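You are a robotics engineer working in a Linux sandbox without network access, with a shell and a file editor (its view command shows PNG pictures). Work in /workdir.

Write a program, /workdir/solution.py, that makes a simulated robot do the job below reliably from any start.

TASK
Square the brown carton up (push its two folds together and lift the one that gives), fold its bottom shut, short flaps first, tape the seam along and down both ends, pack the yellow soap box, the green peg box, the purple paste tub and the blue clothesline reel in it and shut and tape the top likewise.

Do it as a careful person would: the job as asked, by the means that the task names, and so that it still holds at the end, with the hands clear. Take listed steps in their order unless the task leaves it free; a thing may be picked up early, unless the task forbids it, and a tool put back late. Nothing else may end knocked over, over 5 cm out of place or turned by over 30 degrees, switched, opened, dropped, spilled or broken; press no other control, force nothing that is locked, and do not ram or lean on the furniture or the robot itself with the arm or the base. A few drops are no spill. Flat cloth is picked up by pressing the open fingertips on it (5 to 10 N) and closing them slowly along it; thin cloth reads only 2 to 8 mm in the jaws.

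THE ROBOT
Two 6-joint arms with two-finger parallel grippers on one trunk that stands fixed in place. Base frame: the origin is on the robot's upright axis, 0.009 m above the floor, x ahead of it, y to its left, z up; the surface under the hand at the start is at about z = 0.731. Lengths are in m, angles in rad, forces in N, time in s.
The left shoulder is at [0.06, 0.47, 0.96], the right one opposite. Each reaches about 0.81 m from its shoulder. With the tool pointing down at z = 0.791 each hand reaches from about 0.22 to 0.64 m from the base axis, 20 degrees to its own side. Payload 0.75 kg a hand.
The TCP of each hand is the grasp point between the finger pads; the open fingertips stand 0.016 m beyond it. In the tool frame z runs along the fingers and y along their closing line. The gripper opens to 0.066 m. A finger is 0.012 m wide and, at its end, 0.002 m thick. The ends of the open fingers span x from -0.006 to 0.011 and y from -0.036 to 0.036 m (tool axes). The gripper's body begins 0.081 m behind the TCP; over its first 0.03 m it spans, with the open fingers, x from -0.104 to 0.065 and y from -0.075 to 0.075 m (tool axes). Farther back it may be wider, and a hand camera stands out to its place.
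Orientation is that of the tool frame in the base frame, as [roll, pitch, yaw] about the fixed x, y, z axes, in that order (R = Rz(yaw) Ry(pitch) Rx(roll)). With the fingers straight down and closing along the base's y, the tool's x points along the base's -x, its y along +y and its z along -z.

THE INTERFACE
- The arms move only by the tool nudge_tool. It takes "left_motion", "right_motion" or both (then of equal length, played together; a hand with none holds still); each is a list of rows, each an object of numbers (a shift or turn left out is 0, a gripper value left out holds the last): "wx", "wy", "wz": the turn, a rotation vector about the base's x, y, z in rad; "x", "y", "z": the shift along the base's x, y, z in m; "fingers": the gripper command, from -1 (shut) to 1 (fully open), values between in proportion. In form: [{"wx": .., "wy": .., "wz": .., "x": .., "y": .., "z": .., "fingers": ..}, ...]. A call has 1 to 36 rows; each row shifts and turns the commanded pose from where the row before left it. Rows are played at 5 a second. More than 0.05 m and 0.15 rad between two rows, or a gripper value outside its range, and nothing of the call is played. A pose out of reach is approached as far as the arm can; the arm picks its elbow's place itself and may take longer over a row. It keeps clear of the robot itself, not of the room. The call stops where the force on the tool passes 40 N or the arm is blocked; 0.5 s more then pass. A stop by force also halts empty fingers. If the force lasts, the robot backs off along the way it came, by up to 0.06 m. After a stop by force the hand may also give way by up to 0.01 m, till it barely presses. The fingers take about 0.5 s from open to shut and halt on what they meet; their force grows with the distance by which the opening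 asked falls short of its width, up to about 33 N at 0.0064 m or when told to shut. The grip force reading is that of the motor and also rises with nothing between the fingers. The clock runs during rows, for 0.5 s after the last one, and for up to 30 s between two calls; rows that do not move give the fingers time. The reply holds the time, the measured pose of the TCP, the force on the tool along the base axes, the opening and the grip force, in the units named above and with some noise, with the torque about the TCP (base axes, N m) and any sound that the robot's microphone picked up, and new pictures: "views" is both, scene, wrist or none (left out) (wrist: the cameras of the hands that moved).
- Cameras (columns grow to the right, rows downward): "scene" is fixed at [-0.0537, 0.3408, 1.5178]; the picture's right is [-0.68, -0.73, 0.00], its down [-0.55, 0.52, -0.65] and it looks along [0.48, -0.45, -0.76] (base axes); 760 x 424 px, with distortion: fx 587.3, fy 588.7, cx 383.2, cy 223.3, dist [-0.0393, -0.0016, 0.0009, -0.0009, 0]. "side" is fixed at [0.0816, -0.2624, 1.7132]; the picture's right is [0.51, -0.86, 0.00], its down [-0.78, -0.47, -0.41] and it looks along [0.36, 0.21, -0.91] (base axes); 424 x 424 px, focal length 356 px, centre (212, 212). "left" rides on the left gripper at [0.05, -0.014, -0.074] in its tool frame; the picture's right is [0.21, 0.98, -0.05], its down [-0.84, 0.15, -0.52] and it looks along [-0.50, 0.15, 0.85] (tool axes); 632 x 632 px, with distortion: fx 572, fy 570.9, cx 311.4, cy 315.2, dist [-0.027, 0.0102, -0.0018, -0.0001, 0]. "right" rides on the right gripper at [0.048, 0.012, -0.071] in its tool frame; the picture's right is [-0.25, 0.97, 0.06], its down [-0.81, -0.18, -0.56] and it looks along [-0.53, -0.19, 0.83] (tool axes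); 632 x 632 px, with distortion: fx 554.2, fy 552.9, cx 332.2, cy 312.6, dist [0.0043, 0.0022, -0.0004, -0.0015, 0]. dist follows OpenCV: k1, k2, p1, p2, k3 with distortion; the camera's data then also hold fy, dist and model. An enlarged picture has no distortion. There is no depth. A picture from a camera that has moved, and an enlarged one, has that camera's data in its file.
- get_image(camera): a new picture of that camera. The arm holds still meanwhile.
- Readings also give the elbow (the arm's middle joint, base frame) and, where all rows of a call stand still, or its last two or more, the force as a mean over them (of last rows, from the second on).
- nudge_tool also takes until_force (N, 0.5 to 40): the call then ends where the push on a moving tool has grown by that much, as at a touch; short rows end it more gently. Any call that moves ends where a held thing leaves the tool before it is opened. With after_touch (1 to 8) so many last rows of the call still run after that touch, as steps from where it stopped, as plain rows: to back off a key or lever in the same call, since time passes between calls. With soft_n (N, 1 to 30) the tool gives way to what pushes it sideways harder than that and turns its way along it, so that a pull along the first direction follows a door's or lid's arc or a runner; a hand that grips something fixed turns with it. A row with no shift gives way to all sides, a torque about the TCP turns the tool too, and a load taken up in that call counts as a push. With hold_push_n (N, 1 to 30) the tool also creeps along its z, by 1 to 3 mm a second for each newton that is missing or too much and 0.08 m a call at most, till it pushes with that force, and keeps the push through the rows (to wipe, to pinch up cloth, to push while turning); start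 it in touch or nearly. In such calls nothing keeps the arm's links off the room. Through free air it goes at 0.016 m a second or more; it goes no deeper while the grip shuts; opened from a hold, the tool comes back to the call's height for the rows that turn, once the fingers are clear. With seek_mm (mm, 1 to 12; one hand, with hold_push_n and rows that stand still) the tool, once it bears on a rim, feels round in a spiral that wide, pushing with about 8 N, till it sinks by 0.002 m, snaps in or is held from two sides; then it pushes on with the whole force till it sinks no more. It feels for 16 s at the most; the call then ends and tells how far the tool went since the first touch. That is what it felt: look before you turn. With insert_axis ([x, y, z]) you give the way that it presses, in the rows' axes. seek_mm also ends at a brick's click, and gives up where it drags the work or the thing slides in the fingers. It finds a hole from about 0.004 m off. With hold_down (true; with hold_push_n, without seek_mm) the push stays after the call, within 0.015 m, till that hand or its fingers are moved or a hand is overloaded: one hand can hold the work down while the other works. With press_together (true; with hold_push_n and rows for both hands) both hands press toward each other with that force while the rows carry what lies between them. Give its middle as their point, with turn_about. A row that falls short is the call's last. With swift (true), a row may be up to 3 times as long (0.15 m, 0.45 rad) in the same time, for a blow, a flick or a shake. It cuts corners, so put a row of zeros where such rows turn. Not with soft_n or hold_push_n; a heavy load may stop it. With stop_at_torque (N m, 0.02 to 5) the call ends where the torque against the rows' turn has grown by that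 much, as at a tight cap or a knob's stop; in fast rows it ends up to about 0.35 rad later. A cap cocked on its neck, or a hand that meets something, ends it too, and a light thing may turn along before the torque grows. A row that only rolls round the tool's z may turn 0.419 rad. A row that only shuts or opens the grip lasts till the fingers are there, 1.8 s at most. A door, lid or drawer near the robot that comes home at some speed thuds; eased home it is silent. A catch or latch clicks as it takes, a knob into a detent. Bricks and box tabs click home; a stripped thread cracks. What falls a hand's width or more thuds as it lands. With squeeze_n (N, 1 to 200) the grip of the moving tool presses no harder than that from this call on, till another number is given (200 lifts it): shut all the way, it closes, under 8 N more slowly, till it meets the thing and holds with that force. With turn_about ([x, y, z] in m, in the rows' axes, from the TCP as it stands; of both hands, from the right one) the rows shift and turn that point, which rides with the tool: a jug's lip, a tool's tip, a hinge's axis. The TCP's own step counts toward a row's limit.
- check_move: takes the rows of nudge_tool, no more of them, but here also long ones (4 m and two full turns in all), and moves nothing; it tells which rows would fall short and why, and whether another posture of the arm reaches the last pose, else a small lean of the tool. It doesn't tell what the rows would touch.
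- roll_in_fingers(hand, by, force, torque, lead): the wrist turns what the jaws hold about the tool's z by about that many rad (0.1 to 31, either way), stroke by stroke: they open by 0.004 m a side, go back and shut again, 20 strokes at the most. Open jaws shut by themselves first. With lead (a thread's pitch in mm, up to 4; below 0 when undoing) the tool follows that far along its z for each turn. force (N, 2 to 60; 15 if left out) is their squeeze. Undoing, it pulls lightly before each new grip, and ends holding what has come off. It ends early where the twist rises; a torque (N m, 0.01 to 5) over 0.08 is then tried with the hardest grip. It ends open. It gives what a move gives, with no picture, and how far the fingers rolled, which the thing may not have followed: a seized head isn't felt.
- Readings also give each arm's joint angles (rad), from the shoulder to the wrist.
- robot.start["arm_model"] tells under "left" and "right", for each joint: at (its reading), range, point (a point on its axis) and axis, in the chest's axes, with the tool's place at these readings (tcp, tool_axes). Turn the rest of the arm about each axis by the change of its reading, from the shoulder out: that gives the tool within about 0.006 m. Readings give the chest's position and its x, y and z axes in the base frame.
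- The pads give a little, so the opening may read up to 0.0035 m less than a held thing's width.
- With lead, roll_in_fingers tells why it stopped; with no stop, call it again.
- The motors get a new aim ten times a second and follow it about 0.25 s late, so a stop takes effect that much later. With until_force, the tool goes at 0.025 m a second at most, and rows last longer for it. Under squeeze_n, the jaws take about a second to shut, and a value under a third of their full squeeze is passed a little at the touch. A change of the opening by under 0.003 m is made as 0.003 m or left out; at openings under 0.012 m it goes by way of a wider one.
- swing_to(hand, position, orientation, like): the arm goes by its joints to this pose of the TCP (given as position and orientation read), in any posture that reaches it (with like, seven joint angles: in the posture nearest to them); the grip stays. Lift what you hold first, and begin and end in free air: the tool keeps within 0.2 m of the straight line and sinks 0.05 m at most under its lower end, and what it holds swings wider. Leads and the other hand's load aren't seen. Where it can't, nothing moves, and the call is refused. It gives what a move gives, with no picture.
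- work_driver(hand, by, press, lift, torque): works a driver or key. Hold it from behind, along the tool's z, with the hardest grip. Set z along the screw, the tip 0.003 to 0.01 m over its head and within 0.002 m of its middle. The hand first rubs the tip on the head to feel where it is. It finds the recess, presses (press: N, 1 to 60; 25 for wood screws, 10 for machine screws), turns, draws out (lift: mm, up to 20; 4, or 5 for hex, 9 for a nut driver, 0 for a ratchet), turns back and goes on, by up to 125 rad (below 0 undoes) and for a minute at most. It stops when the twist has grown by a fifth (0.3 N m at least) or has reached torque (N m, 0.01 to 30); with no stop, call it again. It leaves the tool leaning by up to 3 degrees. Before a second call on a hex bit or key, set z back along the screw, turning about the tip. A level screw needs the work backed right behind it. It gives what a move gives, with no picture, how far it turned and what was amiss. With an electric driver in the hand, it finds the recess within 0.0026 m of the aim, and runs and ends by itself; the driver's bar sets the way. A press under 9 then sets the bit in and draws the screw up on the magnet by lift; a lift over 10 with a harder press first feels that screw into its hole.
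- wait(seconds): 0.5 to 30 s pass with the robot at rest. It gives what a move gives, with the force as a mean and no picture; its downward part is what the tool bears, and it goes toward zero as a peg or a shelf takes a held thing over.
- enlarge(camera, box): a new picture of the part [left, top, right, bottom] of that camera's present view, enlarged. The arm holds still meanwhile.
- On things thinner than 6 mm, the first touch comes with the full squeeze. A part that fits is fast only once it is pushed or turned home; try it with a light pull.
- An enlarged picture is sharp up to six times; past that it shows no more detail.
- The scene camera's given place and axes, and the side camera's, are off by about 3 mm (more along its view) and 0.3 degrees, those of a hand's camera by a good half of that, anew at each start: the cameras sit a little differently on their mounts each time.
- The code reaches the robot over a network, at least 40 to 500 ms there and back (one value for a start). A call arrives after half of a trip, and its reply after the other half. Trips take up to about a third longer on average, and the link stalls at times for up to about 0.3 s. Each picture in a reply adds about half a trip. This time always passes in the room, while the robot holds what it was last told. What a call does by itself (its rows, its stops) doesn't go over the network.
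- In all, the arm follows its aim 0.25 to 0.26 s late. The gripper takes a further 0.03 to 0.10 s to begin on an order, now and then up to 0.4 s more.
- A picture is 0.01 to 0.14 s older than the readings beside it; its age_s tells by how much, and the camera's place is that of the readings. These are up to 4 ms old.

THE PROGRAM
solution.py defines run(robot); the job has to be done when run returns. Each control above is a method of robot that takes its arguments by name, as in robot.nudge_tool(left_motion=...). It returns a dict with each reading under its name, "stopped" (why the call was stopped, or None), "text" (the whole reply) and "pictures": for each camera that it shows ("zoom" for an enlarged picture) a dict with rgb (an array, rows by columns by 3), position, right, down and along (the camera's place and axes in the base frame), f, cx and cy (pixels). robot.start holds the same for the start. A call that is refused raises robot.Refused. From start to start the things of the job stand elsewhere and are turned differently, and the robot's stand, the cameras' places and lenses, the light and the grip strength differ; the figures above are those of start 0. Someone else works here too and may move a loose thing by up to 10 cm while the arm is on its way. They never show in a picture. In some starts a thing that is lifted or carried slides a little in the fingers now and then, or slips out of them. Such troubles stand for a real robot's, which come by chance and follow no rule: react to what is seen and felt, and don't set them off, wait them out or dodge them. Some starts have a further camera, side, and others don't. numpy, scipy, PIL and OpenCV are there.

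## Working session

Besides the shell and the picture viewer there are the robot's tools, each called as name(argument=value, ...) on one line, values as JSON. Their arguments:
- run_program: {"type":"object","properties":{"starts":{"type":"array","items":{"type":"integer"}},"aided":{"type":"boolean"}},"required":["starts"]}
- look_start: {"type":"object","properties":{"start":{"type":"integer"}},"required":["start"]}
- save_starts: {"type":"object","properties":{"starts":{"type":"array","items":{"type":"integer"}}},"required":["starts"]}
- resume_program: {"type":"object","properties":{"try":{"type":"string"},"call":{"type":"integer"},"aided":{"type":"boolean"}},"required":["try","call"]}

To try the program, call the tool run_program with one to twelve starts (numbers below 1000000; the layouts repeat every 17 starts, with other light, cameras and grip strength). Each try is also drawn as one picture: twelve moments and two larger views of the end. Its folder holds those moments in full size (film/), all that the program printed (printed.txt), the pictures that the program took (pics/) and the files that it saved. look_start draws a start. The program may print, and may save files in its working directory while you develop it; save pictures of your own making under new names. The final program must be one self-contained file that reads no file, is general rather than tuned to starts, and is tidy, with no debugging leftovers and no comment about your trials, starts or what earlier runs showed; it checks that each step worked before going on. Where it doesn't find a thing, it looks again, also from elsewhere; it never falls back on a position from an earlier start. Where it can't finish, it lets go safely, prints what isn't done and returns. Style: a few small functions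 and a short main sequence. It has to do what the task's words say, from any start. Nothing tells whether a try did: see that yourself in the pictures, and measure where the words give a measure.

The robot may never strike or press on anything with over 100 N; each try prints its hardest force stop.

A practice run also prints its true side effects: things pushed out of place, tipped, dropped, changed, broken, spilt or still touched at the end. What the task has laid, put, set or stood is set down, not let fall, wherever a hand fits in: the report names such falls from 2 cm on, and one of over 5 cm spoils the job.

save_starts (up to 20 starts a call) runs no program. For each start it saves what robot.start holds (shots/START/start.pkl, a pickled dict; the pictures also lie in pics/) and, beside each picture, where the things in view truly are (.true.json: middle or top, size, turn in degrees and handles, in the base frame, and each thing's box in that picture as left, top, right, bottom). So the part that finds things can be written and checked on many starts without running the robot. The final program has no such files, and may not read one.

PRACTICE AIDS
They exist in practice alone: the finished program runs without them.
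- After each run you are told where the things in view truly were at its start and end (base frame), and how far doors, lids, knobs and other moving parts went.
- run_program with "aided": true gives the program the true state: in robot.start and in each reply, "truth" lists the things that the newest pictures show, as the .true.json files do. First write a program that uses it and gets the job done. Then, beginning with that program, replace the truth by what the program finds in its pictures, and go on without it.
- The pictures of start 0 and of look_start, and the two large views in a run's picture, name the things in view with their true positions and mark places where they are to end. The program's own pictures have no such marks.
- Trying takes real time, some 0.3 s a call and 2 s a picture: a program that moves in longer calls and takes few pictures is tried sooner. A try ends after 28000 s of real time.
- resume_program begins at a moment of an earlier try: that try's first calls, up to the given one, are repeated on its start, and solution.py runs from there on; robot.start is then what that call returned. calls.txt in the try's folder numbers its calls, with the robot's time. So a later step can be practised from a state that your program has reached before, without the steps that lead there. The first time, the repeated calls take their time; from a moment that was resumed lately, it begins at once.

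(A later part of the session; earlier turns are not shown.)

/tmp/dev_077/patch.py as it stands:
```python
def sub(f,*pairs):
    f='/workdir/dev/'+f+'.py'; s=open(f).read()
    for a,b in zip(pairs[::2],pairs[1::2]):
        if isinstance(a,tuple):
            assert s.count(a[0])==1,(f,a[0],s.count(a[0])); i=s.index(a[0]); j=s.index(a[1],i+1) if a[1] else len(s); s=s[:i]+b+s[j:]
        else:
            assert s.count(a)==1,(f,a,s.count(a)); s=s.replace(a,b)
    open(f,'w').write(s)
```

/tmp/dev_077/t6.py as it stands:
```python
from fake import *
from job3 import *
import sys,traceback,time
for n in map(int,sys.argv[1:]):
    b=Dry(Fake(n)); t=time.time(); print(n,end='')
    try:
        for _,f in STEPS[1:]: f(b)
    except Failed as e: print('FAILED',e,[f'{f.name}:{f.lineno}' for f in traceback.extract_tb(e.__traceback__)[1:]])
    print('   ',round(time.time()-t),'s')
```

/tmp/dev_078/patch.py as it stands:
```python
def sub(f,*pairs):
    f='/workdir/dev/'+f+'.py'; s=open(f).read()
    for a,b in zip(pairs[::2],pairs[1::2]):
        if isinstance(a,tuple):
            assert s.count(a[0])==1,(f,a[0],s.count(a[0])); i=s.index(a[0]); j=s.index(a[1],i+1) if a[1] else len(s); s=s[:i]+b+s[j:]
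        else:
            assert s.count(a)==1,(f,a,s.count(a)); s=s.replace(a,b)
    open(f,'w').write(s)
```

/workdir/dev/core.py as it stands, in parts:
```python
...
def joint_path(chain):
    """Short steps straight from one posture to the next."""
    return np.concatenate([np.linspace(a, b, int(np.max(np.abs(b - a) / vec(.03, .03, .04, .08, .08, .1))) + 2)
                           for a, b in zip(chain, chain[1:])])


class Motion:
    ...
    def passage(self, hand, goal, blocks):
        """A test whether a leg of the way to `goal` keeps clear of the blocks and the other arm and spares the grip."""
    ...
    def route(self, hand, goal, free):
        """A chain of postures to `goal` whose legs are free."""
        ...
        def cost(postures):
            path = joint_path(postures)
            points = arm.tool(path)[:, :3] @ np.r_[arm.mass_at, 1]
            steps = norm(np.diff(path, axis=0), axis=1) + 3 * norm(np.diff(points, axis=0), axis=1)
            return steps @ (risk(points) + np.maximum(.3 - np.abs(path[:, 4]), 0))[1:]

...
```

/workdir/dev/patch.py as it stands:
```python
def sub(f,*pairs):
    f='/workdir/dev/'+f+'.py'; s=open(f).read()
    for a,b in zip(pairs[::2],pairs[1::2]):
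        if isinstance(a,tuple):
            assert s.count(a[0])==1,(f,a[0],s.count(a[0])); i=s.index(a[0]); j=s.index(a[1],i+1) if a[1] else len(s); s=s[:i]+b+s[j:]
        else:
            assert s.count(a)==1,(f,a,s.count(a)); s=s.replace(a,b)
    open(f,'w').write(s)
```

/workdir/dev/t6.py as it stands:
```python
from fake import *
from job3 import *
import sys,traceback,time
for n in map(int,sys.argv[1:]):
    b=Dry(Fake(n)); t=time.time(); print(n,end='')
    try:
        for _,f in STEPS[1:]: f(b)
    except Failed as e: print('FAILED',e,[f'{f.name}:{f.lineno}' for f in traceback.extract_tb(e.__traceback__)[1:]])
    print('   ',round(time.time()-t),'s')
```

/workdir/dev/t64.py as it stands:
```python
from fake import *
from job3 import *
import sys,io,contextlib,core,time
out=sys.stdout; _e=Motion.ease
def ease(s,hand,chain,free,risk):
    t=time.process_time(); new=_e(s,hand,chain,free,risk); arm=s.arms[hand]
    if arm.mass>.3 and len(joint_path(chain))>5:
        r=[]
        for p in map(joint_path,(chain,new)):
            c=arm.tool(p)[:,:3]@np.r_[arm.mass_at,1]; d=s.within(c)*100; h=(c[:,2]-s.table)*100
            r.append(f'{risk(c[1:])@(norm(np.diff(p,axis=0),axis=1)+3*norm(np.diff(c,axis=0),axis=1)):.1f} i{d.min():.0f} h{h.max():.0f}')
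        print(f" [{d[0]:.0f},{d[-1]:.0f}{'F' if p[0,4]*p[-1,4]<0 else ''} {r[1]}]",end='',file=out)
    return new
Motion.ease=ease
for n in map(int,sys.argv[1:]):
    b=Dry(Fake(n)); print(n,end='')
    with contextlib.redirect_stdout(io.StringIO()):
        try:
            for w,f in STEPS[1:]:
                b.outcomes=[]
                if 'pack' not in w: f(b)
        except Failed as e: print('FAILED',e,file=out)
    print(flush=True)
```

```bash
cd /workdir/dev && cat > p.py <<'E'
from patch import sub
sub('core', '''                chain, least = trial, cost(trial)
        return chain
''', '''                chain, least = trial, cost(trial)
        return least, chain

    def plan(self, hand, goal, blocks, risk):
        """A joint path to the posture `goal`; with a load, the least risky of several."""
        free, eased = self.passage(hand, goal, blocks), []
        if not (risk and self.arms[hand].mass):
            return joint_path(self.route(hand, goal, free))
        while len(eased) < 5 and all(cost > 1.2 for cost, _ in eased):
            eased.append(self.ease(hand, self.route(hand, goal, free), free, risk))
        return joint_path(min(eased, key=lambda e: e[0])[1])
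''', '''            free = self.passage(hand, goal, blocks)
            chain = self.route(hand, goal, free)
            path = joint_path(self.ease(hand, chain, free, risk) if risk and arm.mass else chain)
''', '''            path = self.plan(hand, goal, blocks, risk)
''')
E
python3 p.py; (timeout 400 python3 t64.py 5 13 > /tmp/a.txt 2>&1 &  timeout 400 python3 t6.py 16 2 > /tmp/b.txt 2>&1; wait); tail -3 /tmp/a.txt | cut -c1-260; grep -E "FAILED|Error| s$" /tmp/b.txt; cd ..; dev/stub None 8 0
```

```text
    return ((points[:, None, :2] - corners) * inward).sum(2).min(1)
             ~~~~~~~~~~~~~~~~~~~~^~~~~~~~~
ValueError: operands could not be broadcast together with shapes (168,1,2,4) (10,2) 
4N0t1 4N0t1 8N0t0 8N0t0 8N0t0 8N0t0 8N0t0 8N0t0 8N0t0 8N0t0 8N0t0 2N0t1 4N0t1 4N0t1 4N0t1     98 s
4N0t1 4N0t1 8N0t0 8N0t0 8N0t0 8N0t0 8N0t0 8N0t0 8N0t0 8N0t0 8N0t0 2N0t1 4N0t1 4N0t1 4N0t1     95 s
```

View /workdir/runs/131_start105/film.png

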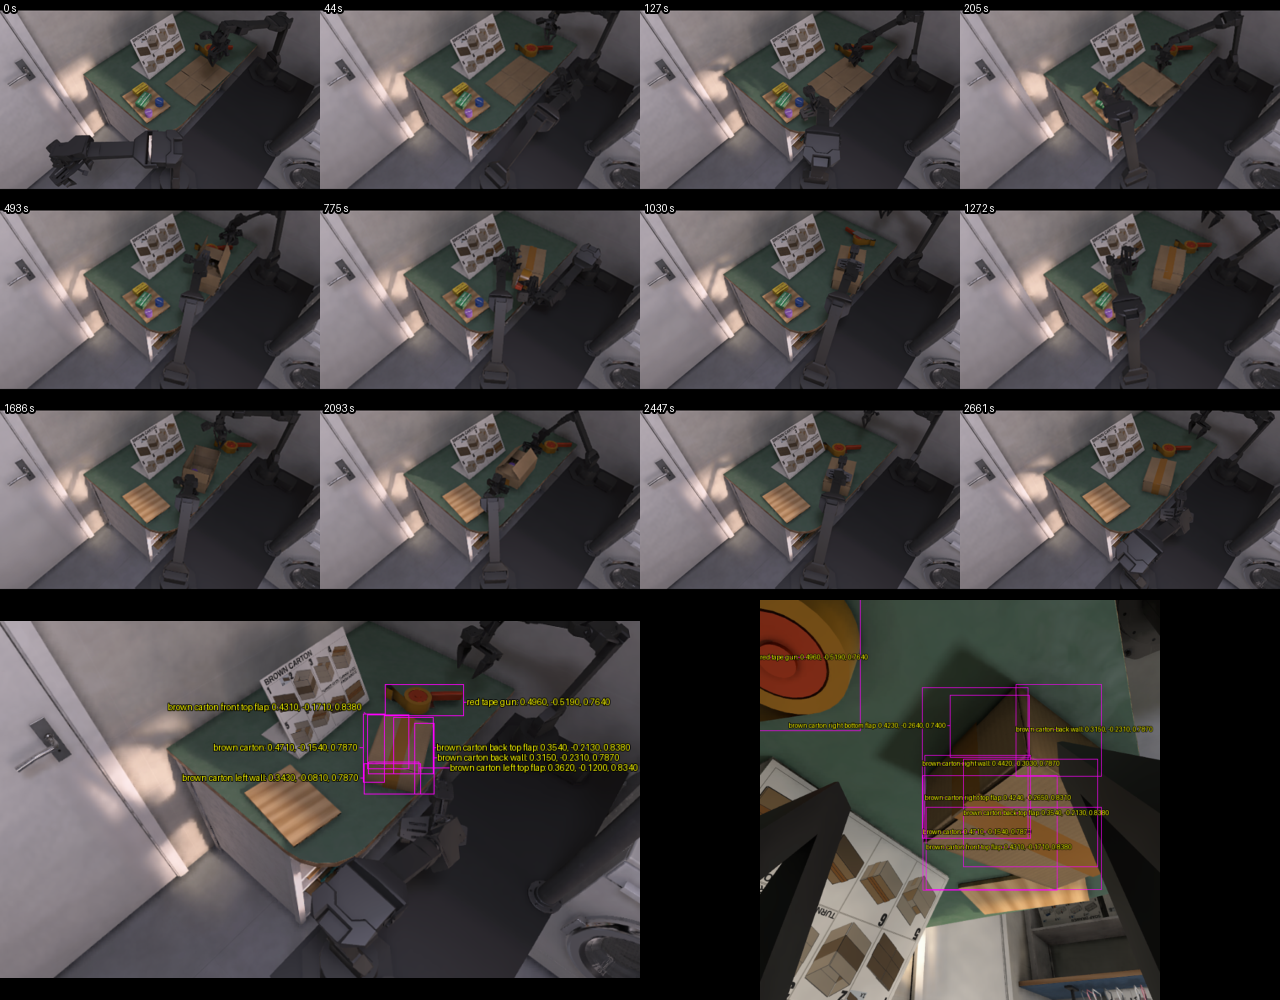

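```bash
cd /workdir && dev/stub 7 3 0 "('132_start113_437',5)" && sed -i 's/for p in map(joint_path,(chain,new))/for p in map(joint_path,(chain,new[1]))/' dev/t64.py && sed -n '463,476p' runs/131_start113/calls.txt | awk '{printf "%s:%s ", $1,substr($4,1,3)}'
```

```text
463:enl 464:get 465:get 466:nud 467:nud 468:nud 469:nud 470:nud 471:enl 472:enl 473:get 474:get 475:nud 476:enl 
```

resume_program(try="131_start113", call=440, aided=true)

```text
start 113: the program ran to its end; ended at 1247 s after 207 calls; force stops 0; side effects: none; picture: runs/133_start113/film.png
truly, at the start (base frame, m): brown carton middle [0.413, -0.245, 0.739], turned -103.0 degrees; yellow soap box middle [0.559, -0.01, 0.767], turned -66.0 degrees; brown carton inside top [0.369, -0.235, 0.826], turned -103.0 degrees; green peg box middle [0.476, -0.008, 0.769], turned 117.0 degrees; purple paste tub middle [0.393, -0.045, 0.769], turned 87.0 degrees; blue clothesline reel middle [0.398, 0.056, 0.767], turned 97.0 degrees; brown carton left wall middle [0.42, -0.211, 0.746], turned to 2.0 degrees (shut 90.0, open 0.0); brown carton left bottom flap middle [0.333, -0.191, 0.746], turned to 0.0 degrees (shut 90.0, open 0.0); brown carton front bottom flap middle [0.321, -0.224, 0.739], turned to 0.0 degrees (shut 90.0, open 0.0); brown carton left top flap middle [0.508, -0.23, 0.746], turned to 0.0 degrees (shut 90.0, open 0.0); brown carton back wall middle [0.375, -0.411, 0.749], turned to 178.0 degrees (shut 90.0, open 0.0); brown carton front top flap middle [0.504, -0.265, 0.739], turned to 0.0 degrees (shut 90.0, open 0.0); brown carton back bottom flap middle [0.284, -0.39, 0.749], turned to 0.0 degrees (shut 90.0, open 0.0); brown carton back top flap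 middle [0.467, -0.431, 0.749], turned to 0.0 degrees (shut 90.0, open 0.0); brown carton right wall middle [0.368, -0.445, 0.742], turned to 2.0 degrees (shut 90.0, open 0.0); brown carton right bottom flap middle [0.28, -0.425, 0.742], turned to -0.0 degrees (shut 90.0, open 0.0)
truly, at the end (base frame, m): brown carton middle [0.463, -0.229, 0.789], turned -77.0 degrees; yellow soap box middle [0.317, -0.198, 0.762], turned -75.0 degrees; brown carton inside top [0.378, -0.249, 0.745], turned -77.0 degrees; green peg box middle [0.464, -0.04, 0.769], turned 90.0 degrees; purple paste tub middle [0.393, -0.045, 0.769], turned 87.0 degrees; blue clothesline reel middle [0.338, -0.275, 0.76], turned 89.0 degrees; brown carton back top flap middle [0.295, -0.273, 0.883], turned to -0.1 degrees (shut 90.0, open 0.0); brown carton left top flap middle [0.351, -0.132, 0.879], turned to -0.1 degrees (shut 90.0, open 0.0); brown carton front top flap middle [0.463, -0.229, 0.883], turned to 0.1 degrees (shut 90.0, open 0.0); brown carton right top flap middle [0.407, -0.369, 0.879], turned to 0.1 degrees (shut 90.0, open 0.0); brown carton back wall middle [0.295, -0.273, 0.789], turned to 91.7 degrees (shut 90.0, open 0.0); brown carton left wall middle [0.351, -0.132, 0.789], turned to 88.3 degrees (shut 90.0, open 0.0); brown carton right wall middle [0.407, -0.37, 0.789], turned to 88.3 degrees (shut 90.0, open 0.0); brown carton back bottom flap middle [0.337, -0.263, 0.739], turned to 90.1 degrees (shut 90.0, open 0.0); brown carton left bottom flap middle [0.362, -0.174, 0.743], turned to 89.9 degrees (shut 90.0, open 0.0); brown carton right bottom flap middle [0.396, -0.328, 0.743], turned to 89.9 degrees (shut 90.0, open 0.0)
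truly, parts that move: brown carton left wall turns from 90 (shut) to 0 (open) degrees: 2 at the start, 2 to 133.3 on the way, 88.3 at the end; brown carton left bottom flap turns from 90 (shut) to 0 (open) degrees: 0 at the start, 0 to 102.2 on the way, 89.9 at the end; brown carton front bottom flap turns from 90 (shut) to 0 (open) degrees: 0 at the start, -0.2 to 90.3 on the way, 90.1 at the end; brown carton left top flap turns from 90 (shut) to 0 (open) degrees: 0 at the start, -0.1 to 0 on the way, -0.1 at the end; brown carton back wall turns from 90 (shut) to 0 (open) degrees: 178 at the start, 46.7 to 178 on the way, 91.7 at the end; brown carton front top flap turns from 90 (shut) to 0 (open) degrees: 0 at the start, -0.6 to 2.8 on the way, 0.1 at the end; brown carton back bottom flap turns from 90 (shut) to 0 (open) degrees: 0 at the start, -11.4 to 90.3 on the way, 90.1 at the end; brown carton back top flap turns from 90 (shut) to 0 (open) degrees: 0 at the start, -1 to 1.6 on the way, -0.1 at the end
!! 443 there is no place for the carton ['turn_upright:717', 'carry_carton:678', 'best_place:425']
```

```bash
cd /workdir && grep -E "!!|taped|place carton|done|carton q|stopped|reach" runs/133_start113/log.txt | sed 's/^ *//' | cut -c1-100 | head -16; dev/stub None 8 0
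```

```text
443 look carton q0.94 (401 -273)34 err (-6 1 2) r(0 -0 -0) -1/-2 90/90 90/90 90/90 94/94
!! 443 there is no place for the carton ['turn_upright:717', 'carry_carton:678', 'best_place:425']
453 found carton q0.92 (402 -273)34 err (-5 0 1) r(0 -0 -1) -2/-2 87/90 90/90 87/90 95/94
taped 0.88
461 look carton q0.94 (402 -273)34 err (-5 1 1) r(0 -0 -0) -2/-2 87/90 90/90 86/90 94/94
place carton [ 370. -250.] 15 9.3 [2.4 0.1 3.1 2.  0.1 0.1 0.1 0.5 0.1 0.1 0.3 0.1 0.1]
480 look carton q0.98 (372 -252)15 err (-5 1 0) r(-0 0 -0) -1/-2 87/90 90/90 86/90 94/94
482 look carton q0.97 (372 -251)15 err (-5 1 0) r(-0 0 -0) -1/-2 87/90 90/90 86/90 94/94
place carton [ 370. -250.] 15 9.2 [3.4 0.  0.2 2.5 0.1 0.1 1.3 1.1 0.  0.1 0. ]
499 look carton q0.92 (369 -251)14 err (-6 1 2) r(0 -0 -0) 2/2 1/1 3/-0 0/-0 0/0
taped 0.0
== 503 done: turning the carton upright
559 look carton q0.95 (371 -250)14 err (-4 2 -1) r(0 0 -0) 2/2 2/1 1/-0 -1/-0 -0/nan
623 look carton q0.93 (371 -250)14 err (-4 1 -0) r(0 -0 -0) 2/2 2/0 0/-0 -1/-0 0/nan
== 644 done: packing the soap box
```

run_program(starts=[114,115,116,117,118,121,122,123,124,126,128,130], aided=true)

```text
start 114: the program ran to its end; ended at 1704 s after 922 calls; force stops 0; side effects: none; picture: runs/134_start114/film.png
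truly, at the start (base frame, m): brown carton middle [0.311, -0.283, 0.737], turned -88.0 degrees; yellow soap box middle [0.288, 0.004, 0.764], turned 83.0 degrees; brown carton inside top [0.267, -0.285, 0.824], turned -88.0 degrees; green peg box middle [0.378, 0.013, 0.765], turned -18.0 degrees; purple paste tub middle [0.483, 0.053, 0.765], turned 143.0 degrees; blue clothesline reel middle [0.474, -0.037, 0.766], turned 122.0 degrees; brown carton back wall middle [0.318, -0.453, 0.747], turned to 178.0 degrees (shut 90.0, open 0.0); brown carton back bottom flap middle [0.225, -0.457, 0.747], turned to 0.0 degrees (shut 90.0, open 0.0); brown carton back top flap middle [0.412, -0.449, 0.747], turned to 0.0 degrees (shut 90.0, open 0.0); brown carton front bottom flap middle [0.218, -0.287, 0.737], turned to 0.0 degrees (shut 90.0, open 0.0); brown carton left wall middle [0.31, -0.248, 0.744], turned to 2.0 degrees (shut 90.0, open 0.0); brown carton left bottom flap middle [0.22, -0.252, 0.744], turned to 0.0 degrees (shut 90.0, open 0.0); brown carton front top flap middle [0.405, -0.279, 0.737], turned to 0.0 degrees (shut 90.0, open 0.0); brown carton left top flap middle [0.4, -0.245, 0.744], turned to 0.0 degrees (shut 90.0, open 0.0); carton leaflet middle [0.598, -0.42, 0.868], turned -89.0 degrees; red tape gun middle [0.262, -0.662, 0.765], turned 5.0 degrees
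truly, at the end (base frame, m): brown carton middle [0.411, -0.231, 0.788], turned -77.0 degrees; goods board middle [0.382, 0.019, 0.742], turned -91.0 degrees; brown carton right top flap middle [0.343, -0.33, 0.831], turned to 95.0 degrees (shut 90.0, open 0.0); brown carton right wall middle [0.354, -0.371, 0.788], turned to 87.9 degrees (shut 90.0, open 0.0); brown carton left wall middle [0.3, -0.134, 0.788], turned to 87.9 degrees (shut 90.0, open 0.0); brown carton left top flap middle [0.311, -0.175, 0.835], turned to 90.0 degrees (shut 90.0, open 0.0); red tape gun middle [0.271, -0.657, 0.765], turned 4.0 degrees; brown carton back top flap middle [0.285, -0.265, 0.839], turned to 90.2 degrees (shut 90.0, open 0.0); brown carton back wall middle [0.243, -0.274, 0.788], turned to 92.1 degrees (shut 90.0, open 0.0); brown carton front top flap middle [0.369, -0.24, 0.839], turned to 90.2 degrees (shut 90.0, open 0.0); brown carton right bottom flap middle [0.343, -0.33, 0.741], turned to 89.7 degrees (shut 90.0, open 0.0); carton leaflet middle [0.598, -0.42, 0.868], turned -89.0 degrees
truly, parts that move: brown carton back wall turns from 90 (shut) to 0 (open) degrees: 178 at the start, 47.1 to 178 on the way, 92.1 at the end; brown carton back bottom flap turns from 90 (shut) to 0 (open) degrees: 0 at the start, -11.6 to 90.3 on the way, 90 at the end; brown carton back top flap turns from 90 (shut) to 0 (open) degrees: 0 at the start, -0.5 to 90.3 on the way, 90.2 at the end; brown carton front bottom flap turns from 90 (shut) to 0 (open) degrees: 0 at the start, 0 to 90.3 on the way, 90 at the end; brown carton left wall turns from 90 (shut) to 0 (open) degrees: 2 at the start, 2 to 132.9 on the way, 87.9 at the end; brown carton left bottom flap turns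 from 90 (shut) to 0 (open) degrees: 0 at the start, -0.2 to 101.5 on the way, 89.7 at the end; brown carton front top flap turns from 90 (shut) to 0 (open) degrees: 0 at the start, -1.5 to 90.3 on the way, 90.2 at the end; brown carton left top flap turns from 90 (shut) to 0 (open) degrees: 0 at the start, -0.1 to 100 on the way, 90 at the end

start 115: the program ran to its end; ended at 1021 s after 429 calls; force stops 1, the hardest at 40 N; side effects: none; picture: runs/134_start115/film.png
truly, at the start (base frame, m): brown carton middle [0.332, -0.087, 0.745], turned -82.0 degrees; yellow soap box middle [0.321, 0.119, 0.772], turned -57.0 degrees; brown carton inside top [0.287, -0.093, 0.831], turned -82.0 degrees; green peg box middle [0.42, 0.136, 0.774], turned 101.0 degrees; purple paste tub middle [0.482, 0.2, 0.775], turned 125.0 degrees; blue clothesline reel middle [0.491, 0.125, 0.774], turned 16.0 degrees; goods board middle [0.413, 0.154, 0.749], turned -78.0 degrees; brown carton left bottom flap middle [0.238, -0.065, 0.751], turned to 0.0 degrees (shut 90.0, open 0.0); brown carton front bottom flap middle [0.239, -0.1, 0.745], turned to 0.0 degrees (shut 90.0, open 0.0); brown carton left wall middle [0.327, -0.052, 0.751], turned to 2.0 degrees (shut 90.0, open 0.0); brown carton back bottom flap middle [0.263, -0.268, 0.754], turned to 0.0 degrees (shut 90.0, open 0.0); brown carton left top flap middle [0.416, -0.039, 0.751], turned to 0.0 degrees (shut 90.0, open 0.0); brown carton back wall middle [0.356, -0.255, 0.754], turned to 178.0 degrees (shut 90.0, open 0.0); brown carton front top flap middle [0.424, -0.073, 0.745], turned to 0.0 degrees (shut 90.0, open 0.0); brown carton back top flap middle [0.449, -0.241, 0.754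], turned to 0.0 degrees (shut 90.0, open 0.0)
truly, at the end (base frame, m): brown carton middle [0.33, -0.283, 0.879], turned -17.0 degrees; yellow soap box middle [0.321, 0.12, 0.772], turned -58.0 degrees; brown carton inside top [0.355, -0.2, 0.924], turned -17.0 degrees; green peg box middle [0.42, 0.14, 0.774], turned 100.0 degrees; purple paste tub middle [0.482, 0.2, 0.775], turned 125.0 degrees; blue clothesline reel middle [0.491, 0.125, 0.774], turned 16.0 degrees; brown carton front bottom flap middle [0.33, -0.283, 0.973], turned to -0.8 degrees (shut 90.0, open 0.0); brown carton left bottom flap middle [0.281, -0.192, 0.969], turned to -1.3 degrees (shut 90.0, open 0.0); brown carton back bottom flap middle [0.465, -0.174, 0.973], turned to -0.9 degrees (shut 90.0, open 0.0); brown carton back wall middle [0.465, -0.174, 0.879], turned to 125.2 degrees (shut 90.0, open 0.0); goods board middle [0.413, 0.155, 0.749], turned -78.0 degrees; brown carton left wall middle [0.281, -0.192, 0.879], turned to 54.8 degrees (shut 90.0, open 0.0); brown carton right bottom flap middle [0.513, -0.264, 0.969], turned to 1.2 degrees (shut 90.0, open 0.0); brown carton back top flap middle [0.465, -0.174, 0.785], turned to -0.2 degrees (shut 90.0, open 0.0); brown carton front top flap middle [0.33, -0.282, 0.785], turned to 1.3 degrees (shut 90.0, open 0.0); brown carton left top flap middle [0.281, -0.192, 0.789], turned to 0.1 degrees (shut 90.0, open 0.0)
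truly, parts that move: brown carton left bottom flap turns from 90 (shut) to 0 (open) degrees: 0 at the start, -2.3 to 4.7 on the way, -1.3 at the end; brown carton front bottom flap turns from 90 (shut) to 0 (open) degrees: 0 at the start, -5.9 to 0.9 on the way, -0.8 at the end; brown carton left wall turns from 90 (shut) to 0 (open) degrees: 2 at the start, 2 to 126.9 on the way, 54.8 at the end; brown carton back bottom flap turns from 90 (shut) to 0 (open) degrees: 0 at the start, -11.3 to 2.9 on the way, -0.9 at the end; brown carton left top flap turns from 90 (shut) to 0 (open) degrees: 0 at the start, 0 to 2.4 on the way, 0.1 at the end; brown carton back wall turns from 90 (shut) to 0 (open) degrees: 178 at the start, 53.1 to 178 on the way, 125.2 at the end; brown carton front top flap turns from 90 (shut) to 0 (open) degrees: 0 at the start, -7.6 to 1.3 on the way, 1.3 at the end; brown carton back top flap turns from 90 (shut) to 0 (open) degrees: 0 at the start, -2.5 to 1.7 on the way, -0.2 at the end
!! 257 the carton is not as expected ['fold_shut:139', 'fold_short:128', 'check_flaps:24', 'see_carton:18', 'look:87', 'look:549']
!! 291 there is no place for the carton ['fold_shut:134', 'keep_in_reach:730', 'carry_carton:678', 'best_place:425']
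!! 315 there is no place for the carton ['fold_shut:134', 'keep_in_reach:730', 'carry_carton:678', 'best_place:425']
!! 339 there is no place for the carton ['fold_shut:134', 'keep_in_reach:730', 'carry_carton:678', 'best_place:425']
!! 363 there is no place for the carton ['fold_shut:134', 'keep_in_reach:730', 'carry_carton:678', 'best_place:425']
!! 387 there is no place for the carton ['fold_shut:134', 'keep_in_reach:730', 'carry_carton:678', 'best_place:425']
!! 403 there is no place for the carton ['fold_shut:134', 'keep_in_reach:730', 'carry_carton:678', 'best_place:425']
!! 427 there is no place for the carton ['fold_shut:134', 'keep_in_reach:730', 'carry_carton:678', 'best_place:425']
FAILED 429 folding the bottom shut

start 116: the program ran to its end; ended at 1615 s after 913 calls; force stops 0; side effects: none; picture: runs/134_start116/film.png
truly, at the start (base frame, m): brown carton middle [0.424, -0.091, 0.75], turned -76.0 degrees; yellow soap box middle [0.492, 0.22, 0.778], turned 116.0 degrees; brown carton inside top [0.381, -0.101, 0.836], turned -76.0 degrees; green peg box middle [0.425, 0.171, 0.78], turned -67.0 degrees; purple paste tub middle [0.576, 0.173, 0.779], turned 35.0 degrees; blue clothesline reel middle [0.567, 0.254, 0.778], turned 1.0 degrees; brown carton left bottom flap middle [0.328, -0.077, 0.756], turned to 0.0 degrees (shut 90.0, open 0.0); brown carton front bottom flap middle [0.333, -0.112, 0.75], turned to 0.0 degrees (shut 90.0, open 0.0); brown carton left wall middle [0.416, -0.056, 0.756], turned to 2.0 degrees (shut 90.0, open 0.0); brown carton back bottom flap middle [0.372, -0.278, 0.759], turned to 0.0 degrees (shut 90.0, open 0.0); brown carton back wall middle [0.464, -0.256, 0.759], turned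 to 178.0 degrees (shut 90.0, open 0.0); brown carton right bottom flap middle [0.384, -0.311, 0.753], turned to -0.0 degrees (shut 90.0, open 0.0); brown carton right wall middle [0.472, -0.29, 0.753], turned to 2.0 degrees (shut 90.0, open 0.0); goods board middle [0.507, 0.202, 0.754], turned -69.0 degrees; brown carton left top flap middle [0.503, -0.035, 0.756], turned to 0.0 degrees (shut 90.0, open 0.0); brown carton front top flap middle [0.515, -0.069, 0.75], turned to 0.0 degrees (shut 90.0, open 0.0)
truly, at the end (base frame, m): brown carton middle [0.483, -0.204, 0.8], turned -72.0 degrees; brown carton right wall middle [0.439, -0.35, 0.8], turned to 88.0 degrees (shut 90.0, open 0.0); brown carton left wall middle [0.363, -0.118, 0.8], turned to 88.0 degrees (shut 90.0, open 0.0); brown carton right top flap middle [0.424, -0.309, 0.844], turned to 93.5 degrees (shut 90.0, open 0.0); red tape gun middle [0.548, -0.494, 0.777], turned 32.0 degrees; brown carton left top flap middle [0.378, -0.159, 0.847], turned to 90.0 degrees (shut 90.0, open 0.0); brown carton right bottom flap middle [0.424, -0.309, 0.753], turned to 89.7 degrees (shut 90.0, open 0.0); brown carton back wall middle [0.319, -0.264, 0.8], turned to 92.0 degrees (shut 90.0, open 0.0); brown carton back top flap middle [0.36, -0.25, 0.851], turned to 90.2 degrees (shut 90.0, open 0.0); goods board middle [0.507, 0.202, 0.754], turned -69.0 degrees; brown carton left bottom flap middle [0.378, -0.159, 0.753], turned to 89.7 degrees (shut 90.0, open 0.0); brown carton back bottom flap middle [0.36, -0.25, 0.75], turned to 90.0 degrees (shut 90.0, open 0.0); brown carton front top flap middle [0.442, -0.218, 0.851], turned to 90.2 degrees (shut 90.0, open 0.0); brown carton front bottom flap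 middle [0.442, -0.218, 0.75], turned to 90.0 degrees (shut 90.0, open 0.0)
truly, parts that move: brown carton left bottom flap turns from 90 (shut) to 0 (open) degrees: 0 at the start, 0 to 100.7 on the way, 89.7 at the end; brown carton front bottom flap turns from 90 (shut) to 0 (open) degrees: 0 at the start, 0 to 90.3 on the way, 90 at the end; brown carton left wall turns from 90 (shut) to 0 (open) degrees: 2 at the start, 2 to 134.6 on the way, 88 at the end; brown carton back bottom flap turns from 90 (shut) to 0 (open) degrees: 0 at the start, -12.1 to 90.3 on the way, 90 at the end; brown carton back wall turns from 90 (shut) to 0 (open) degrees: 178 at the start, 45.4 to 178 on the way, 92 at the end; brown carton right bottom flap turns from 90 (shut) to 0 (open) degrees: -0 at the start, -0 to 156.6 on the way, 89.7 at the end; brown carton right wall turns from 90 (shut) to 0 (open) degrees: 2 at the start, 2 to 134.6 on the way, 88 at the end; brown carton left top flap turns from 90 (shut) to 0 (open) degrees: 0 at the start, 0 to 91.7 on the way, 90 at the end

start 117: the program ran to its end; ended at 1940 s after 932 calls; force stops 0; side effects: none; picture: runs/134_start117/film.png
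truly, at the start (base frame, m): brown carton middle [0.375, -0.163, 0.741], turned -93.0 degrees; yellow soap box middle [0.276, 0.077, 0.768], turned 104.0 degrees; brown carton inside top [0.33, -0.161, 0.828], turned -93.0 degrees; green peg box middle [0.362, 0.127, 0.77], turned -40.0 degrees; purple paste tub middle [0.457, 0.09, 0.77], turned 47.0 degrees; blue clothesline reel middle [0.4, 0.178, 0.771], turned -71.0 degrees; brown carton left wall middle [0.377, -0.128, 0.748], turned to 2.0 degrees (shut 90.0, open 0.0); brown carton left bottom flap middle [0.287, -0.124, 0.748], turned to 0.0 degrees (shut 90.0, open 0.0); brown carton front bottom flap middle [0.281, -0.159, 0.741], turned to 0.0 degrees (shut 90.0, open 0.0); brown carton left top flap middle [0.467, -0.133, 0.748], turned to 0.0 degrees (shut 90.0, open 0.0); brown carton front top flap middle [0.469, -0.168, 0.741], turned to 0.0 degrees (shut 90.0, open 0.0); brown carton back wall middle [0.366, -0.333, 0.751], turned to 178.0 degrees (shut 90.0, open 0.0); brown carton back bottom flap middle [0.273, -0.328, 0.751], turned to 0.0 degrees (shut 90.0, open 0.0); brown carton back top flap middle [0.46, -0.338, 0.751], turned to 0.0 degrees (shut 90.0, open 0.0); brown carton right wall middle [0.365, -0.368, 0.744], turned to 2.0 degrees (shut 90.0, open 0.0); brown carton right bottom flap middle [0.275, -0.363, 0.744], turned to -0.0 degrees (shut 90.0, open 0.0)
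truly, at the end (base frame, m): brown carton middle [0.481, -0.206, 0.792], turned -71.0 degrees; red tape gun middle [0.432, -0.563, 0.768], turned 49.0 degrees; goods board middle [0.36, 0.12, 0.746], turned -67.0 degrees; brown carton right wall middle [0.439, -0.352, 0.792], turned to 88.1 degrees (shut 90.0, open 0.0); brown carton left wall middle [0.36, -0.121, 0.792], turned to 88.1 degrees (shut 90.0, open 0.0); brown carton left top flap middle [0.376, -0.162, 0.839], turned to 90.0 degrees (shut 90.0, open 0.0); brown carton right top flap middle [0.424, -0.311, 0.836], turned to 93.8 degrees (shut 90.0, open 0.0); brown carton back wall middle [0.319, -0.267, 0.792], turned to 91.9 degrees (shut 90.0, open 0.0); brown carton right bottom flap middle [0.424, -0.311, 0.745], turned to 89.7 degrees (shut 90.0, open 0.0); brown carton back top flap middle [0.36, -0.253, 0.842], turned to 90.2 degrees (shut 90.0, open 0.0); brown carton back bottom flap middle [0.36, -0.253, 0.741], turned to 90.0 degrees (shut 90.0, open 0.0); brown carton front top flap middle [0.44, -0.22, 0.842], turned to 90.3 degrees (shut 90.0, open 0.0); brown carton front bottom flap middle [0.44, -0.22, 0.741], turned to 90.0 degrees (shut 90.0, open 0.0)
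truly, parts that move: brown carton left wall turns from 90 (shut) to 0 (open) degrees: 2 at the start, 2 to 133.6 on the way, 88.1 at the end; brown carton left bottom flap turns from 90 (shut) to 0 (open) degrees: 0 at the start, 0 to 101 on the way, 89.7 at the end; brown carton front bottom flap turns from 90 (shut) to 0 (open) degrees: 0 at the start, 0 to 90.3 on the way, 90 at the end; brown carton left top flap turns from 90 (shut) to 0 (open) degrees: 0 at the start, 0 to 101 on the way, 90 at the end; brown carton front top flap turns from 90 (shut) to 0 (open) degrees: 0 at the start, -0.8 to 90.3 on the way, 90.3 at the end; brown carton back wall turns from 90 (shut) to 0 (open) degrees: 178 at the start, 46.4 to 178 on the way, 91.9 at the end; brown carton back bottom flap turns from 90 (shut) to 0 (open) degrees: 0 at the start, -11 to 90.3 on the way, 90 at the end; brown carton back top flap turns from 90 (shut) to 0 (open) degrees: 0 at the start, -0.2 to 90.3 on the way, 90.2 at the end

start 118: the program ran to its end; ended at 1948 s after 974 calls; force stops 0; side effects: none; picture: runs/134_start118/film.png
truly, at the start (base frame, m): brown carton middle [0.337, -0.134, 0.742], turned -80.0 degrees; yellow soap box middle [0.538, 0.144, 0.768], turned -101.0 degrees; brown carton inside top [0.293, -0.142, 0.829], turned -80.0 degrees; green peg box middle [0.442, 0.187, 0.77], turned -80.0 degrees; purple paste tub middle [0.354, 0.124, 0.77], turned -10.0 degrees; blue clothesline reel middle [0.368, 0.229, 0.771], turned -109.0 degrees; brown carton left wall middle [0.331, -0.099, 0.749], turned to 2.0 degrees (shut 90.0, open 0.0); brown carton left bottom flap middle [0.242, -0.116, 0.749], turned to 0.0 degrees (shut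 90.0, open 0.0); brown carton left top flap middle [0.419, -0.083, 0.749], turned to 0.0 degrees (shut 90.0, open 0.0); brown carton front bottom flap middle [0.245, -0.151, 0.742], turned to 0.0 degrees (shut 90.0, open 0.0); brown carton front top flap middle [0.429, -0.117, 0.742], turned to 0.0 degrees (shut 90.0, open 0.0); goods board middle [0.436, 0.173, 0.746], turned 84.0 degrees; brown carton back wall middle [0.368, -0.301, 0.752], turned to 178.0 degrees (shut 90.0, open 0.0); brown carton back bottom flap middle [0.275, -0.318, 0.752], turned to 0.0 degrees (shut 90.0, open 0.0); brown carton back top flap middle [0.46, -0.284, 0.752], turned to 0.0 degrees (shut 90.0, open 0.0); carton leaflet middle [0.716, -0.184, 0.873], turned -99.0 degrees
truly, at the end (base frame, m): brown carton middle [0.468, -0.183, 0.793], turned -73.0 degrees; red tape gun middle [0.41, -0.497, 0.77], turned 15.0 degrees; brown carton left wall middle [0.349, -0.095, 0.793], turned to 88.1 degrees (shut 90.0, open 0.0); brown carton left top flap middle [0.364, -0.136, 0.84], turned to 90.0 degrees (shut 90.0, open 0.0); brown carton right top flap middle [0.408, -0.287, 0.837], turned to 93.2 degrees (shut 90.0, open 0.0); brown carton right wall middle [0.422, -0.327, 0.793], turned to 88.1 degrees (shut 90.0, open 0.0); goods board middle [0.436, 0.173, 0.746], turned 84.0 degrees; brown carton back top flap middle [0.345, -0.227, 0.844], turned to 90.2 degrees (shut 90.0, open 0.0); brown carton back wall middle [0.304, -0.24, 0.793], turned to 91.9 degrees (shut 90.0, open 0.0); brown carton right bottom flap middle [0.408, -0.287, 0.746], turned to 89.7 degrees (shut 90.0, open 0.0); brown carton front top flap middle [0.427, -0.195, 0.844], turned to 90.2 degrees (shut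 90.0, open 0.0)
truly, parts that move: brown carton left wall turns from 90 (shut) to 0 (open) degrees: 2 at the start, 2 to 133.3 on the way, 88.1 at the end; brown carton left bottom flap turns from 90 (shut) to 0 (open) degrees: 0 at the start, 0 to 100.4 on the way, 89.7 at the end; brown carton left top flap turns from 90 (shut) to 0 (open) degrees: 0 at the start, 0 to 96.7 on the way, 90 at the end; brown carton front bottom flap turns from 90 (shut) to 0 (open) degrees: 0 at the start, 0 to 90.3 on the way, 90 at the end; brown carton front top flap turns from 90 (shut) to 0 (open) degrees: 0 at the start, 0 to 90.3 on the way, 90.2 at the end; brown carton back wall turns from 90 (shut) to 0 (open) degrees: 178 at the start, 46.7 to 178 on the way, 91.9 at the end; brown carton back bottom flap turns from 90 (shut) to 0 (open) degrees: 0 at the start, -11.3 to 90.3 on the way, 90 at the end; brown carton back top flap turns from 90 (shut) to 0 (open) degrees: 0 at the start, -0.6 to 90.3 on the way, 90.2 at the end

start 121: the program ran to its end; ended at 1924 s after 1150 calls; force stops 0; side effects: none; picture: runs/134_start121/film.png
truly, at the start (base frame, m): brown carton middle [0.428, -0.156, 0.75], turned -88.0 degrees; yellow soap box middle [0.361, 0.157, 0.778], turned 102.0 degrees; brown carton inside top [0.384, -0.157, 0.837], turned -88.0 degrees; green peg box middle [0.445, 0.143, 0.78], turned -70.0 degrees; purple paste tub middle [0.524, 0.208, 0.782], turned -58.0 degrees; blue clothesline reel middle [0.53, 0.122, 0.78], turned -150.0 degrees; brown carton left bottom flap middle [0.337, -0.124, 0.757], turned to 0.0 degrees (shut 90.0, open 0.0); brown carton front bottom flap middle [0.334, -0.159, 0.75],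 turned to 0.0 degrees (shut 90.0, open 0.0); brown carton left wall middle [0.427, -0.121, 0.757], turned to 2.0 degrees (shut 90.0, open 0.0); goods board middle [0.456, 0.161, 0.755], turned -80.0 degrees; brown carton back bottom flap middle [0.341, -0.329, 0.76], turned to 0.0 degrees (shut 90.0, open 0.0); brown carton back wall middle [0.435, -0.326, 0.76], turned to 178.0 degrees (shut 90.0, open 0.0); brown carton left top flap middle [0.517, -0.117, 0.757], turned to 0.0 degrees (shut 90.0, open 0.0); brown carton front top flap middle [0.522, -0.152, 0.75], turned to 0.0 degrees (shut 90.0, open 0.0); brown carton back top flap middle [0.528, -0.322, 0.76], turned to 0.0 degrees (shut 90.0, open 0.0); carton leaflet middle [0.746, -0.265, 0.881], turned -82.0 degrees
truly, at the end (base frame, m): brown carton middle [0.494, -0.207, 0.801], turned -73.0 degrees; brown carton right top flap middle [0.434, -0.307, 0.845], turned to 93.8 degrees (shut 90.0, open 0.0); brown carton right wall middle [0.447, -0.349, 0.801], turned to 90.1 degrees (shut 90.0, open 0.0); red tape gun middle [0.484, -0.585, 0.777], turned -41.0 degrees; brown carton back top flap middle [0.369, -0.245, 0.851], turned to 90.2 degrees (shut 90.0, open 0.0); brown carton back wall middle [0.328, -0.258, 0.801], turned to 89.9 degrees (shut 90.0, open 0.0); brown carton right bottom flap middle [0.434, -0.307, 0.754], turned to 89.7 degrees (shut 90.0, open 0.0); brown carton front top flap middle [0.453, -0.22, 0.851], turned to 90.3 degrees (shut 90.0, open 0.0); brown carton left top flap middle [0.387, -0.157, 0.848], turned to 90.0 degrees (shut 90.0, open 0.0); brown carton left wall middle [0.375, -0.116, 0.801], turned to 90.1 degrees (shut 90.0, open 0.0); goods board middle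 [0.456, 0.161, 0.755], turned -80.0 degrees
truly, parts that move: brown carton left bottom flap turns from 90 (shut) to 0 (open) degrees: 0 at the start, 0 to 101.2 on the way, 89.7 at the end; brown carton front bottom flap turns from 90 (shut) to 0 (open) degrees: 0 at the start, 0 to 90.3 on the way, 90 at the end; brown carton left wall turns from 90 (shut) to 0 (open) degrees: 2 at the start, 2 to 134.8 on the way, 90.1 at the end; brown carton back bottom flap turns from 90 (shut) to 0 (open) degrees: 0 at the start, -12.3 to 90.3 on the way, 90 at the end; brown carton back wall turns from 90 (shut) to 0 (open) degrees: 178 at the start, 45.2 to 178 on the way, 89.9 at the end; brown carton left top flap turns from 90 (shut) to 0 (open) degrees: 0 at the start, 0 to 102.1 on the way, 90 at the end; brown carton front top flap turns from 90 (shut) to 0 (open) degrees: 0 at the start, -0.5 to 90.3 on the way, 90.3 at the end; brown carton back top flap turns from 90 (shut) to 0 (open) degrees: 0 at the start, -0.5 to 90.3 on the way, 90.2 at the end
!! 391 the tape has a gap ['tape_bottom:645', 'tape:538']

start 122: the program ran to its end; ended at 1829 s after 1022 calls; force stops 0; side effects: none; picture: runs/134_start122/film.png
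truly, at the start (base frame, m): brown carton middle [0.41, -0.124, 0.737], turned -92.0 degrees; yellow soap box middle [0.619, 0.153, 0.765], turned -93.0 degrees; brown carton inside top [0.365, -0.122, 0.823], turned -92.0 degrees; green peg box middle [0.537, 0.202, 0.767], turned -78.0 degrees; purple paste tub middle [0.446, 0.25, 0.766], turned -120.0 degrees; blue clothesline reel middle [0.455, 0.144, 0.764], turned -168.0 degrees; brown carton left bottom flap middle [0.321, -0.085, 0.744], turned to 0.0 degrees (shut 90.0, open 0.0); brown carton front bottom flap middle [0.316, -0.12, 0.737], turned to 0.0 degrees (shut 90.0, open 0.0); goods board middle [0.535, 0.187, 0.741], turned 83.0 degrees; brown carton left wall middle [0.411, -0.089, 0.744], turned to 2.0 degrees (shut 90.0, open 0.0); brown carton back bottom flap middle [0.31, -0.29, 0.746], turned to 0.0 degrees (shut 90.0, open 0.0); brown carton back wall middle [0.403, -0.294, 0.746], turned to 178.0 degrees (shut 90.0, open 0.0); brown carton left top flap middle [0.501, -0.092, 0.744], turned to 0.0 degrees (shut 90.0, open 0.0); brown carton front top flap middle [0.504, -0.128, 0.737], turned to 0.0 degrees (shut 90.0, open 0.0); brown carton back top flap middle [0.497, -0.297, 0.746], turned to 0.0 degrees (shut 90.0, open 0.0)
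truly, at the end (base frame, m): brown carton middle [0.5, -0.187, 0.787], turned -71.0 degrees; red tape gun middle [0.494, -0.518, 0.764], turned 47.0 degrees; brown carton right top flap middle [0.443, -0.292, 0.833], turned to 90.8 degrees (shut 90.0, open 0.0); brown carton right wall middle [0.458, -0.333, 0.787], turned to 87.9 degrees (shut 90.0, open 0.0); brown carton back top flap middle [0.379, -0.234, 0.838], turned to 90.2 degrees (shut 90.0, open 0.0); brown carton back wall middle [0.338, -0.248, 0.787], turned to 92.1 degrees (shut 90.0, open 0.0); brown carton right bottom flap middle [0.443, -0.292, 0.74], turned to 89.7 degrees (shut 90.0, open 0.0); brown carton front top flap middle [0.459, -0.2, 0.838], turned to 90.2 degrees (shut 90.0, open 0.0); brown carton left wall middle [0.38, -0.102, 0.787], turned to 87.9 degrees (shut 90.0, open 0.0); goods board middle [0.535, 0.187, 0.741], turned 83.0 degrees; brown carton left top flap middle [0.395, -0.142, 0.834], turned to 90.0 degrees (shut 90.0, open 0.0); brown carton front bottom flap middle [0.459, -0.2, 0.737], turned to 90.0 degrees (shut 90.0, open 0.0)
truly, parts that move: brown carton left bottom flap turns from 90 (shut) to 0 (open) degrees: 0 at the start, 0 to 102.4 on the way, 89.7 at the end; brown carton front bottom flap turns from 90 (shut) to 0 (open) degrees: 0 at the start, 0 to 90.3 on the way, 90 at the end; brown carton left wall turns from 90 (shut) to 0 (open) degrees: 2 at the start, 2 to 133.4 on the way, 87.9 at the end; brown carton back bottom flap turns from 90 (shut) to 0 (open) degrees: 0 at the start, -11.1 to 90.3 on the way, 90 at the end; brown carton back wall turns from 90 (shut) to 0 (open) degrees: 178 at the start, 46.6 to 178 on the way, 92.1 at the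 end; brown carton left top flap turns from 90 (shut) to 0 (open) degrees: 0 at the start, -0.2 to 102.4 on the way, 90 at the end; brown carton front top flap turns from 90 (shut) to 0 (open) degrees: 0 at the start, -0.5 to 90.3 on the way, 90.2 at the end; brown carton back top flap turns from 90 (shut) to 0 (open) degrees: 0 at the start, -0.3 to 90.3 on the way, 90.2 at the end
!! 501 a thing has slipped out of the fingers ['pack:184', 'put_in:166', 'hand_over:142', 'pick:78', 'move:352', 'play:54', 'play:325']

start 123: the program ran to its end; ended at 1837 s after 976 calls; force stops 0; side effects: none; picture: runs/134_start123/film.png
truly, at the start (base frame, m): brown carton middle [0.425, -0.099, 0.738], turned -49.0 degrees; yellow soap box middle [0.351, 0.234, 0.766], turned 105.0 degrees; brown carton inside top [0.391, -0.128, 0.825], turned -49.0 degrees; green peg box middle [0.462, 0.274, 0.768], turned -63.0 degrees; purple paste tub middle [0.319, 0.146, 0.768], turned 121.0 degrees; blue clothesline reel middle [0.262, 0.195, 0.767], turned 159.0 degrees; goods board middle [0.37, 0.233, 0.742], turned 131.0 degrees; brown carton left bottom flap middle [0.334, -0.131, 0.745], turned to 0.0 degrees (shut 90.0, open 0.0); brown carton left wall middle [0.402, -0.072, 0.745], turned to 2.0 degrees (shut 90.0, open 0.0); brown carton front bottom flap middle [0.354, -0.16, 0.738], turned to 0.0 degrees (shut 90.0, open 0.0); brown carton left top flap middle [0.47, -0.014, 0.745], turned to 0.0 degrees (shut 90.0, open 0.0); brown carton front top flap middle [0.496, -0.038, 0.738], turned to 0.0 degrees (shut 90.0, open 0.0); brown carton back bottom flap middle [0.464, -0.289, 0.748], turned to 0.0 degrees (shut 90.0, open 0.0);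 brown carton back wall middle [0.536, -0.228, 0.748], turned to 178.0 degrees (shut 90.0, open 0.0); brown carton right bottom flap middle [0.49, -0.313, 0.741], turned to -0.0 degrees (shut 90.0, open 0.0); brown carton right wall middle [0.559, -0.254, 0.741], turned to 2.0 degrees (shut 90.0, open 0.0)
truly, at the end (base frame, m): brown carton middle [0.483, -0.162, 0.789], turned -68.0 degrees; brown carton right top flap middle [0.432, -0.27, 0.833], turned to 92.9 degrees (shut 90.0, open 0.0); brown carton right wall middle [0.45, -0.31, 0.789], turned to 88.0 degrees (shut 90.0, open 0.0); brown carton left wall middle [0.358, -0.084, 0.789], turned to 88.0 degrees (shut 90.0, open 0.0); goods board middle [0.37, 0.233, 0.742], turned 131.0 degrees; brown carton left top flap middle [0.375, -0.123, 0.836], turned to 90.0 degrees (shut 90.0, open 0.0); brown carton back top flap middle [0.364, -0.216, 0.839], turned to 90.2 degrees (shut 90.0, open 0.0); brown carton back wall middle [0.324, -0.232, 0.789], turned to 92.0 degrees (shut 90.0, open 0.0); brown carton right bottom flap middle [0.432, -0.27, 0.742], turned to 89.7 degrees (shut 90.0, open 0.0); brown carton front top flap middle [0.443, -0.178, 0.839], turned to 90.2 degrees (shut 90.0, open 0.0)
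truly, parts that move: brown carton left bottom flap turns from 90 (shut) to 0 (open) degrees: 0 at the start, 0 to 102.3 on the way, 89.7 at the end; brown carton left wall turns from 90 (shut) to 0 (open) degrees: 2 at the start, 2 to 134.4 on the way, 88 at the end; brown carton front bottom flap turns from 90 (shut) to 0 (open) degrees: 0 at the start, 0 to 90.3 on the way, 90 at the end; brown carton left top flap turns from 90 (shut) to 0 (open) degrees: 0 at the start, 0 to 90 on the way, 90 at the end; brown carton front top flap turns from 90 (shut) to 0 (open) degrees: 0 at the start, -1.6 to 90.3 on the way, 90.2 at the end; brown carton back bottom flap turns from 90 (shut) to 0 (open) degrees: 0 at the start, -9.9 to 90.3 on the way, 90 at the end; brown carton back wall turns from 90 (shut) to 0 (open) degrees: 178 at the start, 45.6 to 178 on the way, 92 at the end; brown carton right bottom flap turns from 90 (shut) to 0 (open) degrees: -0 at the start, -0 to 152.6 on the way, 89.7 at the end
!! 590 the paste tub is not between the fingers ['pack:184', 'put_in:166', 'hand_over:142', 'pick:76']

start 124: the program ran to its end; ended at 1943 s after 905 calls; force stops 0; side effects: none; picture: runs/134_start124/film.png
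truly, at the start (base frame, m): brown carton middle [0.429, -0.085, 0.744], turned -92.0 degrees; yellow soap box middle [0.455, 0.213, 0.772], turned 85.0 degrees; brown carton inside top [0.385, -0.084, 0.831], turned -92.0 degrees; green peg box middle [0.558, 0.206, 0.774], turned -37.0 degrees; purple paste tub middle [0.629, 0.265, 0.774], turned 51.0 degrees; blue clothesline reel middle [0.656, 0.163, 0.774], turned 21.0 degrees; brown carton left bottom flap middle [0.341, -0.047, 0.751], turned to 0.0 degrees (shut 90.0, open 0.0); brown carton front bottom flap middle [0.336, -0.082, 0.744], turned to 0.0 degrees (shut 90.0, open 0.0); brown carton back bottom flap middle [0.329, -0.252, 0.754], turned to 0.0 degrees (shut 90.0, open 0.0); brown carton left wall middle [0.431, -0.05, 0.751], turned to 2.0 degrees (shut 90.0, open 0.0); brown carton right bottom flap middle [0.332, -0.287, 0.747], turned to -0.0 degrees (shut 90.0, open 0.0); brown carton back wall middle [0.423, -0.255, 0.754], turned to 178.0 degrees (shut 90.0, open 0.0); goods board middle [0.553, 0.207, 0.749], turned -85.0 degrees; brown carton left top flap middle [0.52, -0.054, 0.751], turned to 0.0 degrees (shut 90.0, open 0.0); brown carton right wall middle [0.422, -0.291, 0.747], turned to 2.0 degrees (shut 90.0, open 0.0); brown carton front top flap middle [0.523, -0.089, 0.744], turned to 0.0 degrees (shut 90.0, open 0.0)
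truly, at the end (base frame, m): brown carton middle [0.469, -0.215, 0.795], turned -74.0 degrees; red tape gun middle [0.465, -0.501, 0.771], turned -27.0 degrees; brown carton right wall middle [0.42, -0.357, 0.795], turned to 89.7 degrees (shut 90.0, open 0.0); brown carton left wall middle [0.352, -0.123, 0.795], turned to 89.7 degrees (shut 90.0, open 0.0); brown carton right top flap middle [0.408, -0.316, 0.839], turned to 93.7 degrees (shut 90.0, open 0.0); brown carton left top flap middle [0.364, -0.164, 0.842], turned to 90.0 degrees (shut 90.0, open 0.0); brown carton right bottom flap middle [0.408, -0.315, 0.748], turned to 89.7 degrees (shut 90.0, open 0.0); brown carton back wall middle [0.303, -0.265, 0.795], turned to 90.3 degrees (shut 90.0, open 0.0); brown carton back top flap middle [0.344, -0.253, 0.845], turned to 90.2 degrees (shut 90.0, open 0.0); brown carton back bottom flap middle [0.344, -0.253, 0.744], turned to 90.0 degrees (shut 90.0, open 0.0); brown carton front top flap middle [0.428, -0.227, 0.845], turned to 90.2 degrees (shut 90.0, open 0.0); brown carton front bottom flap middle [0.428, -0.227, 0.744], turned to 90.0 degrees (shut 90.0, open 0.0); goods board middle [0.553, 0.207, 0.749], turned -85.0 degrees
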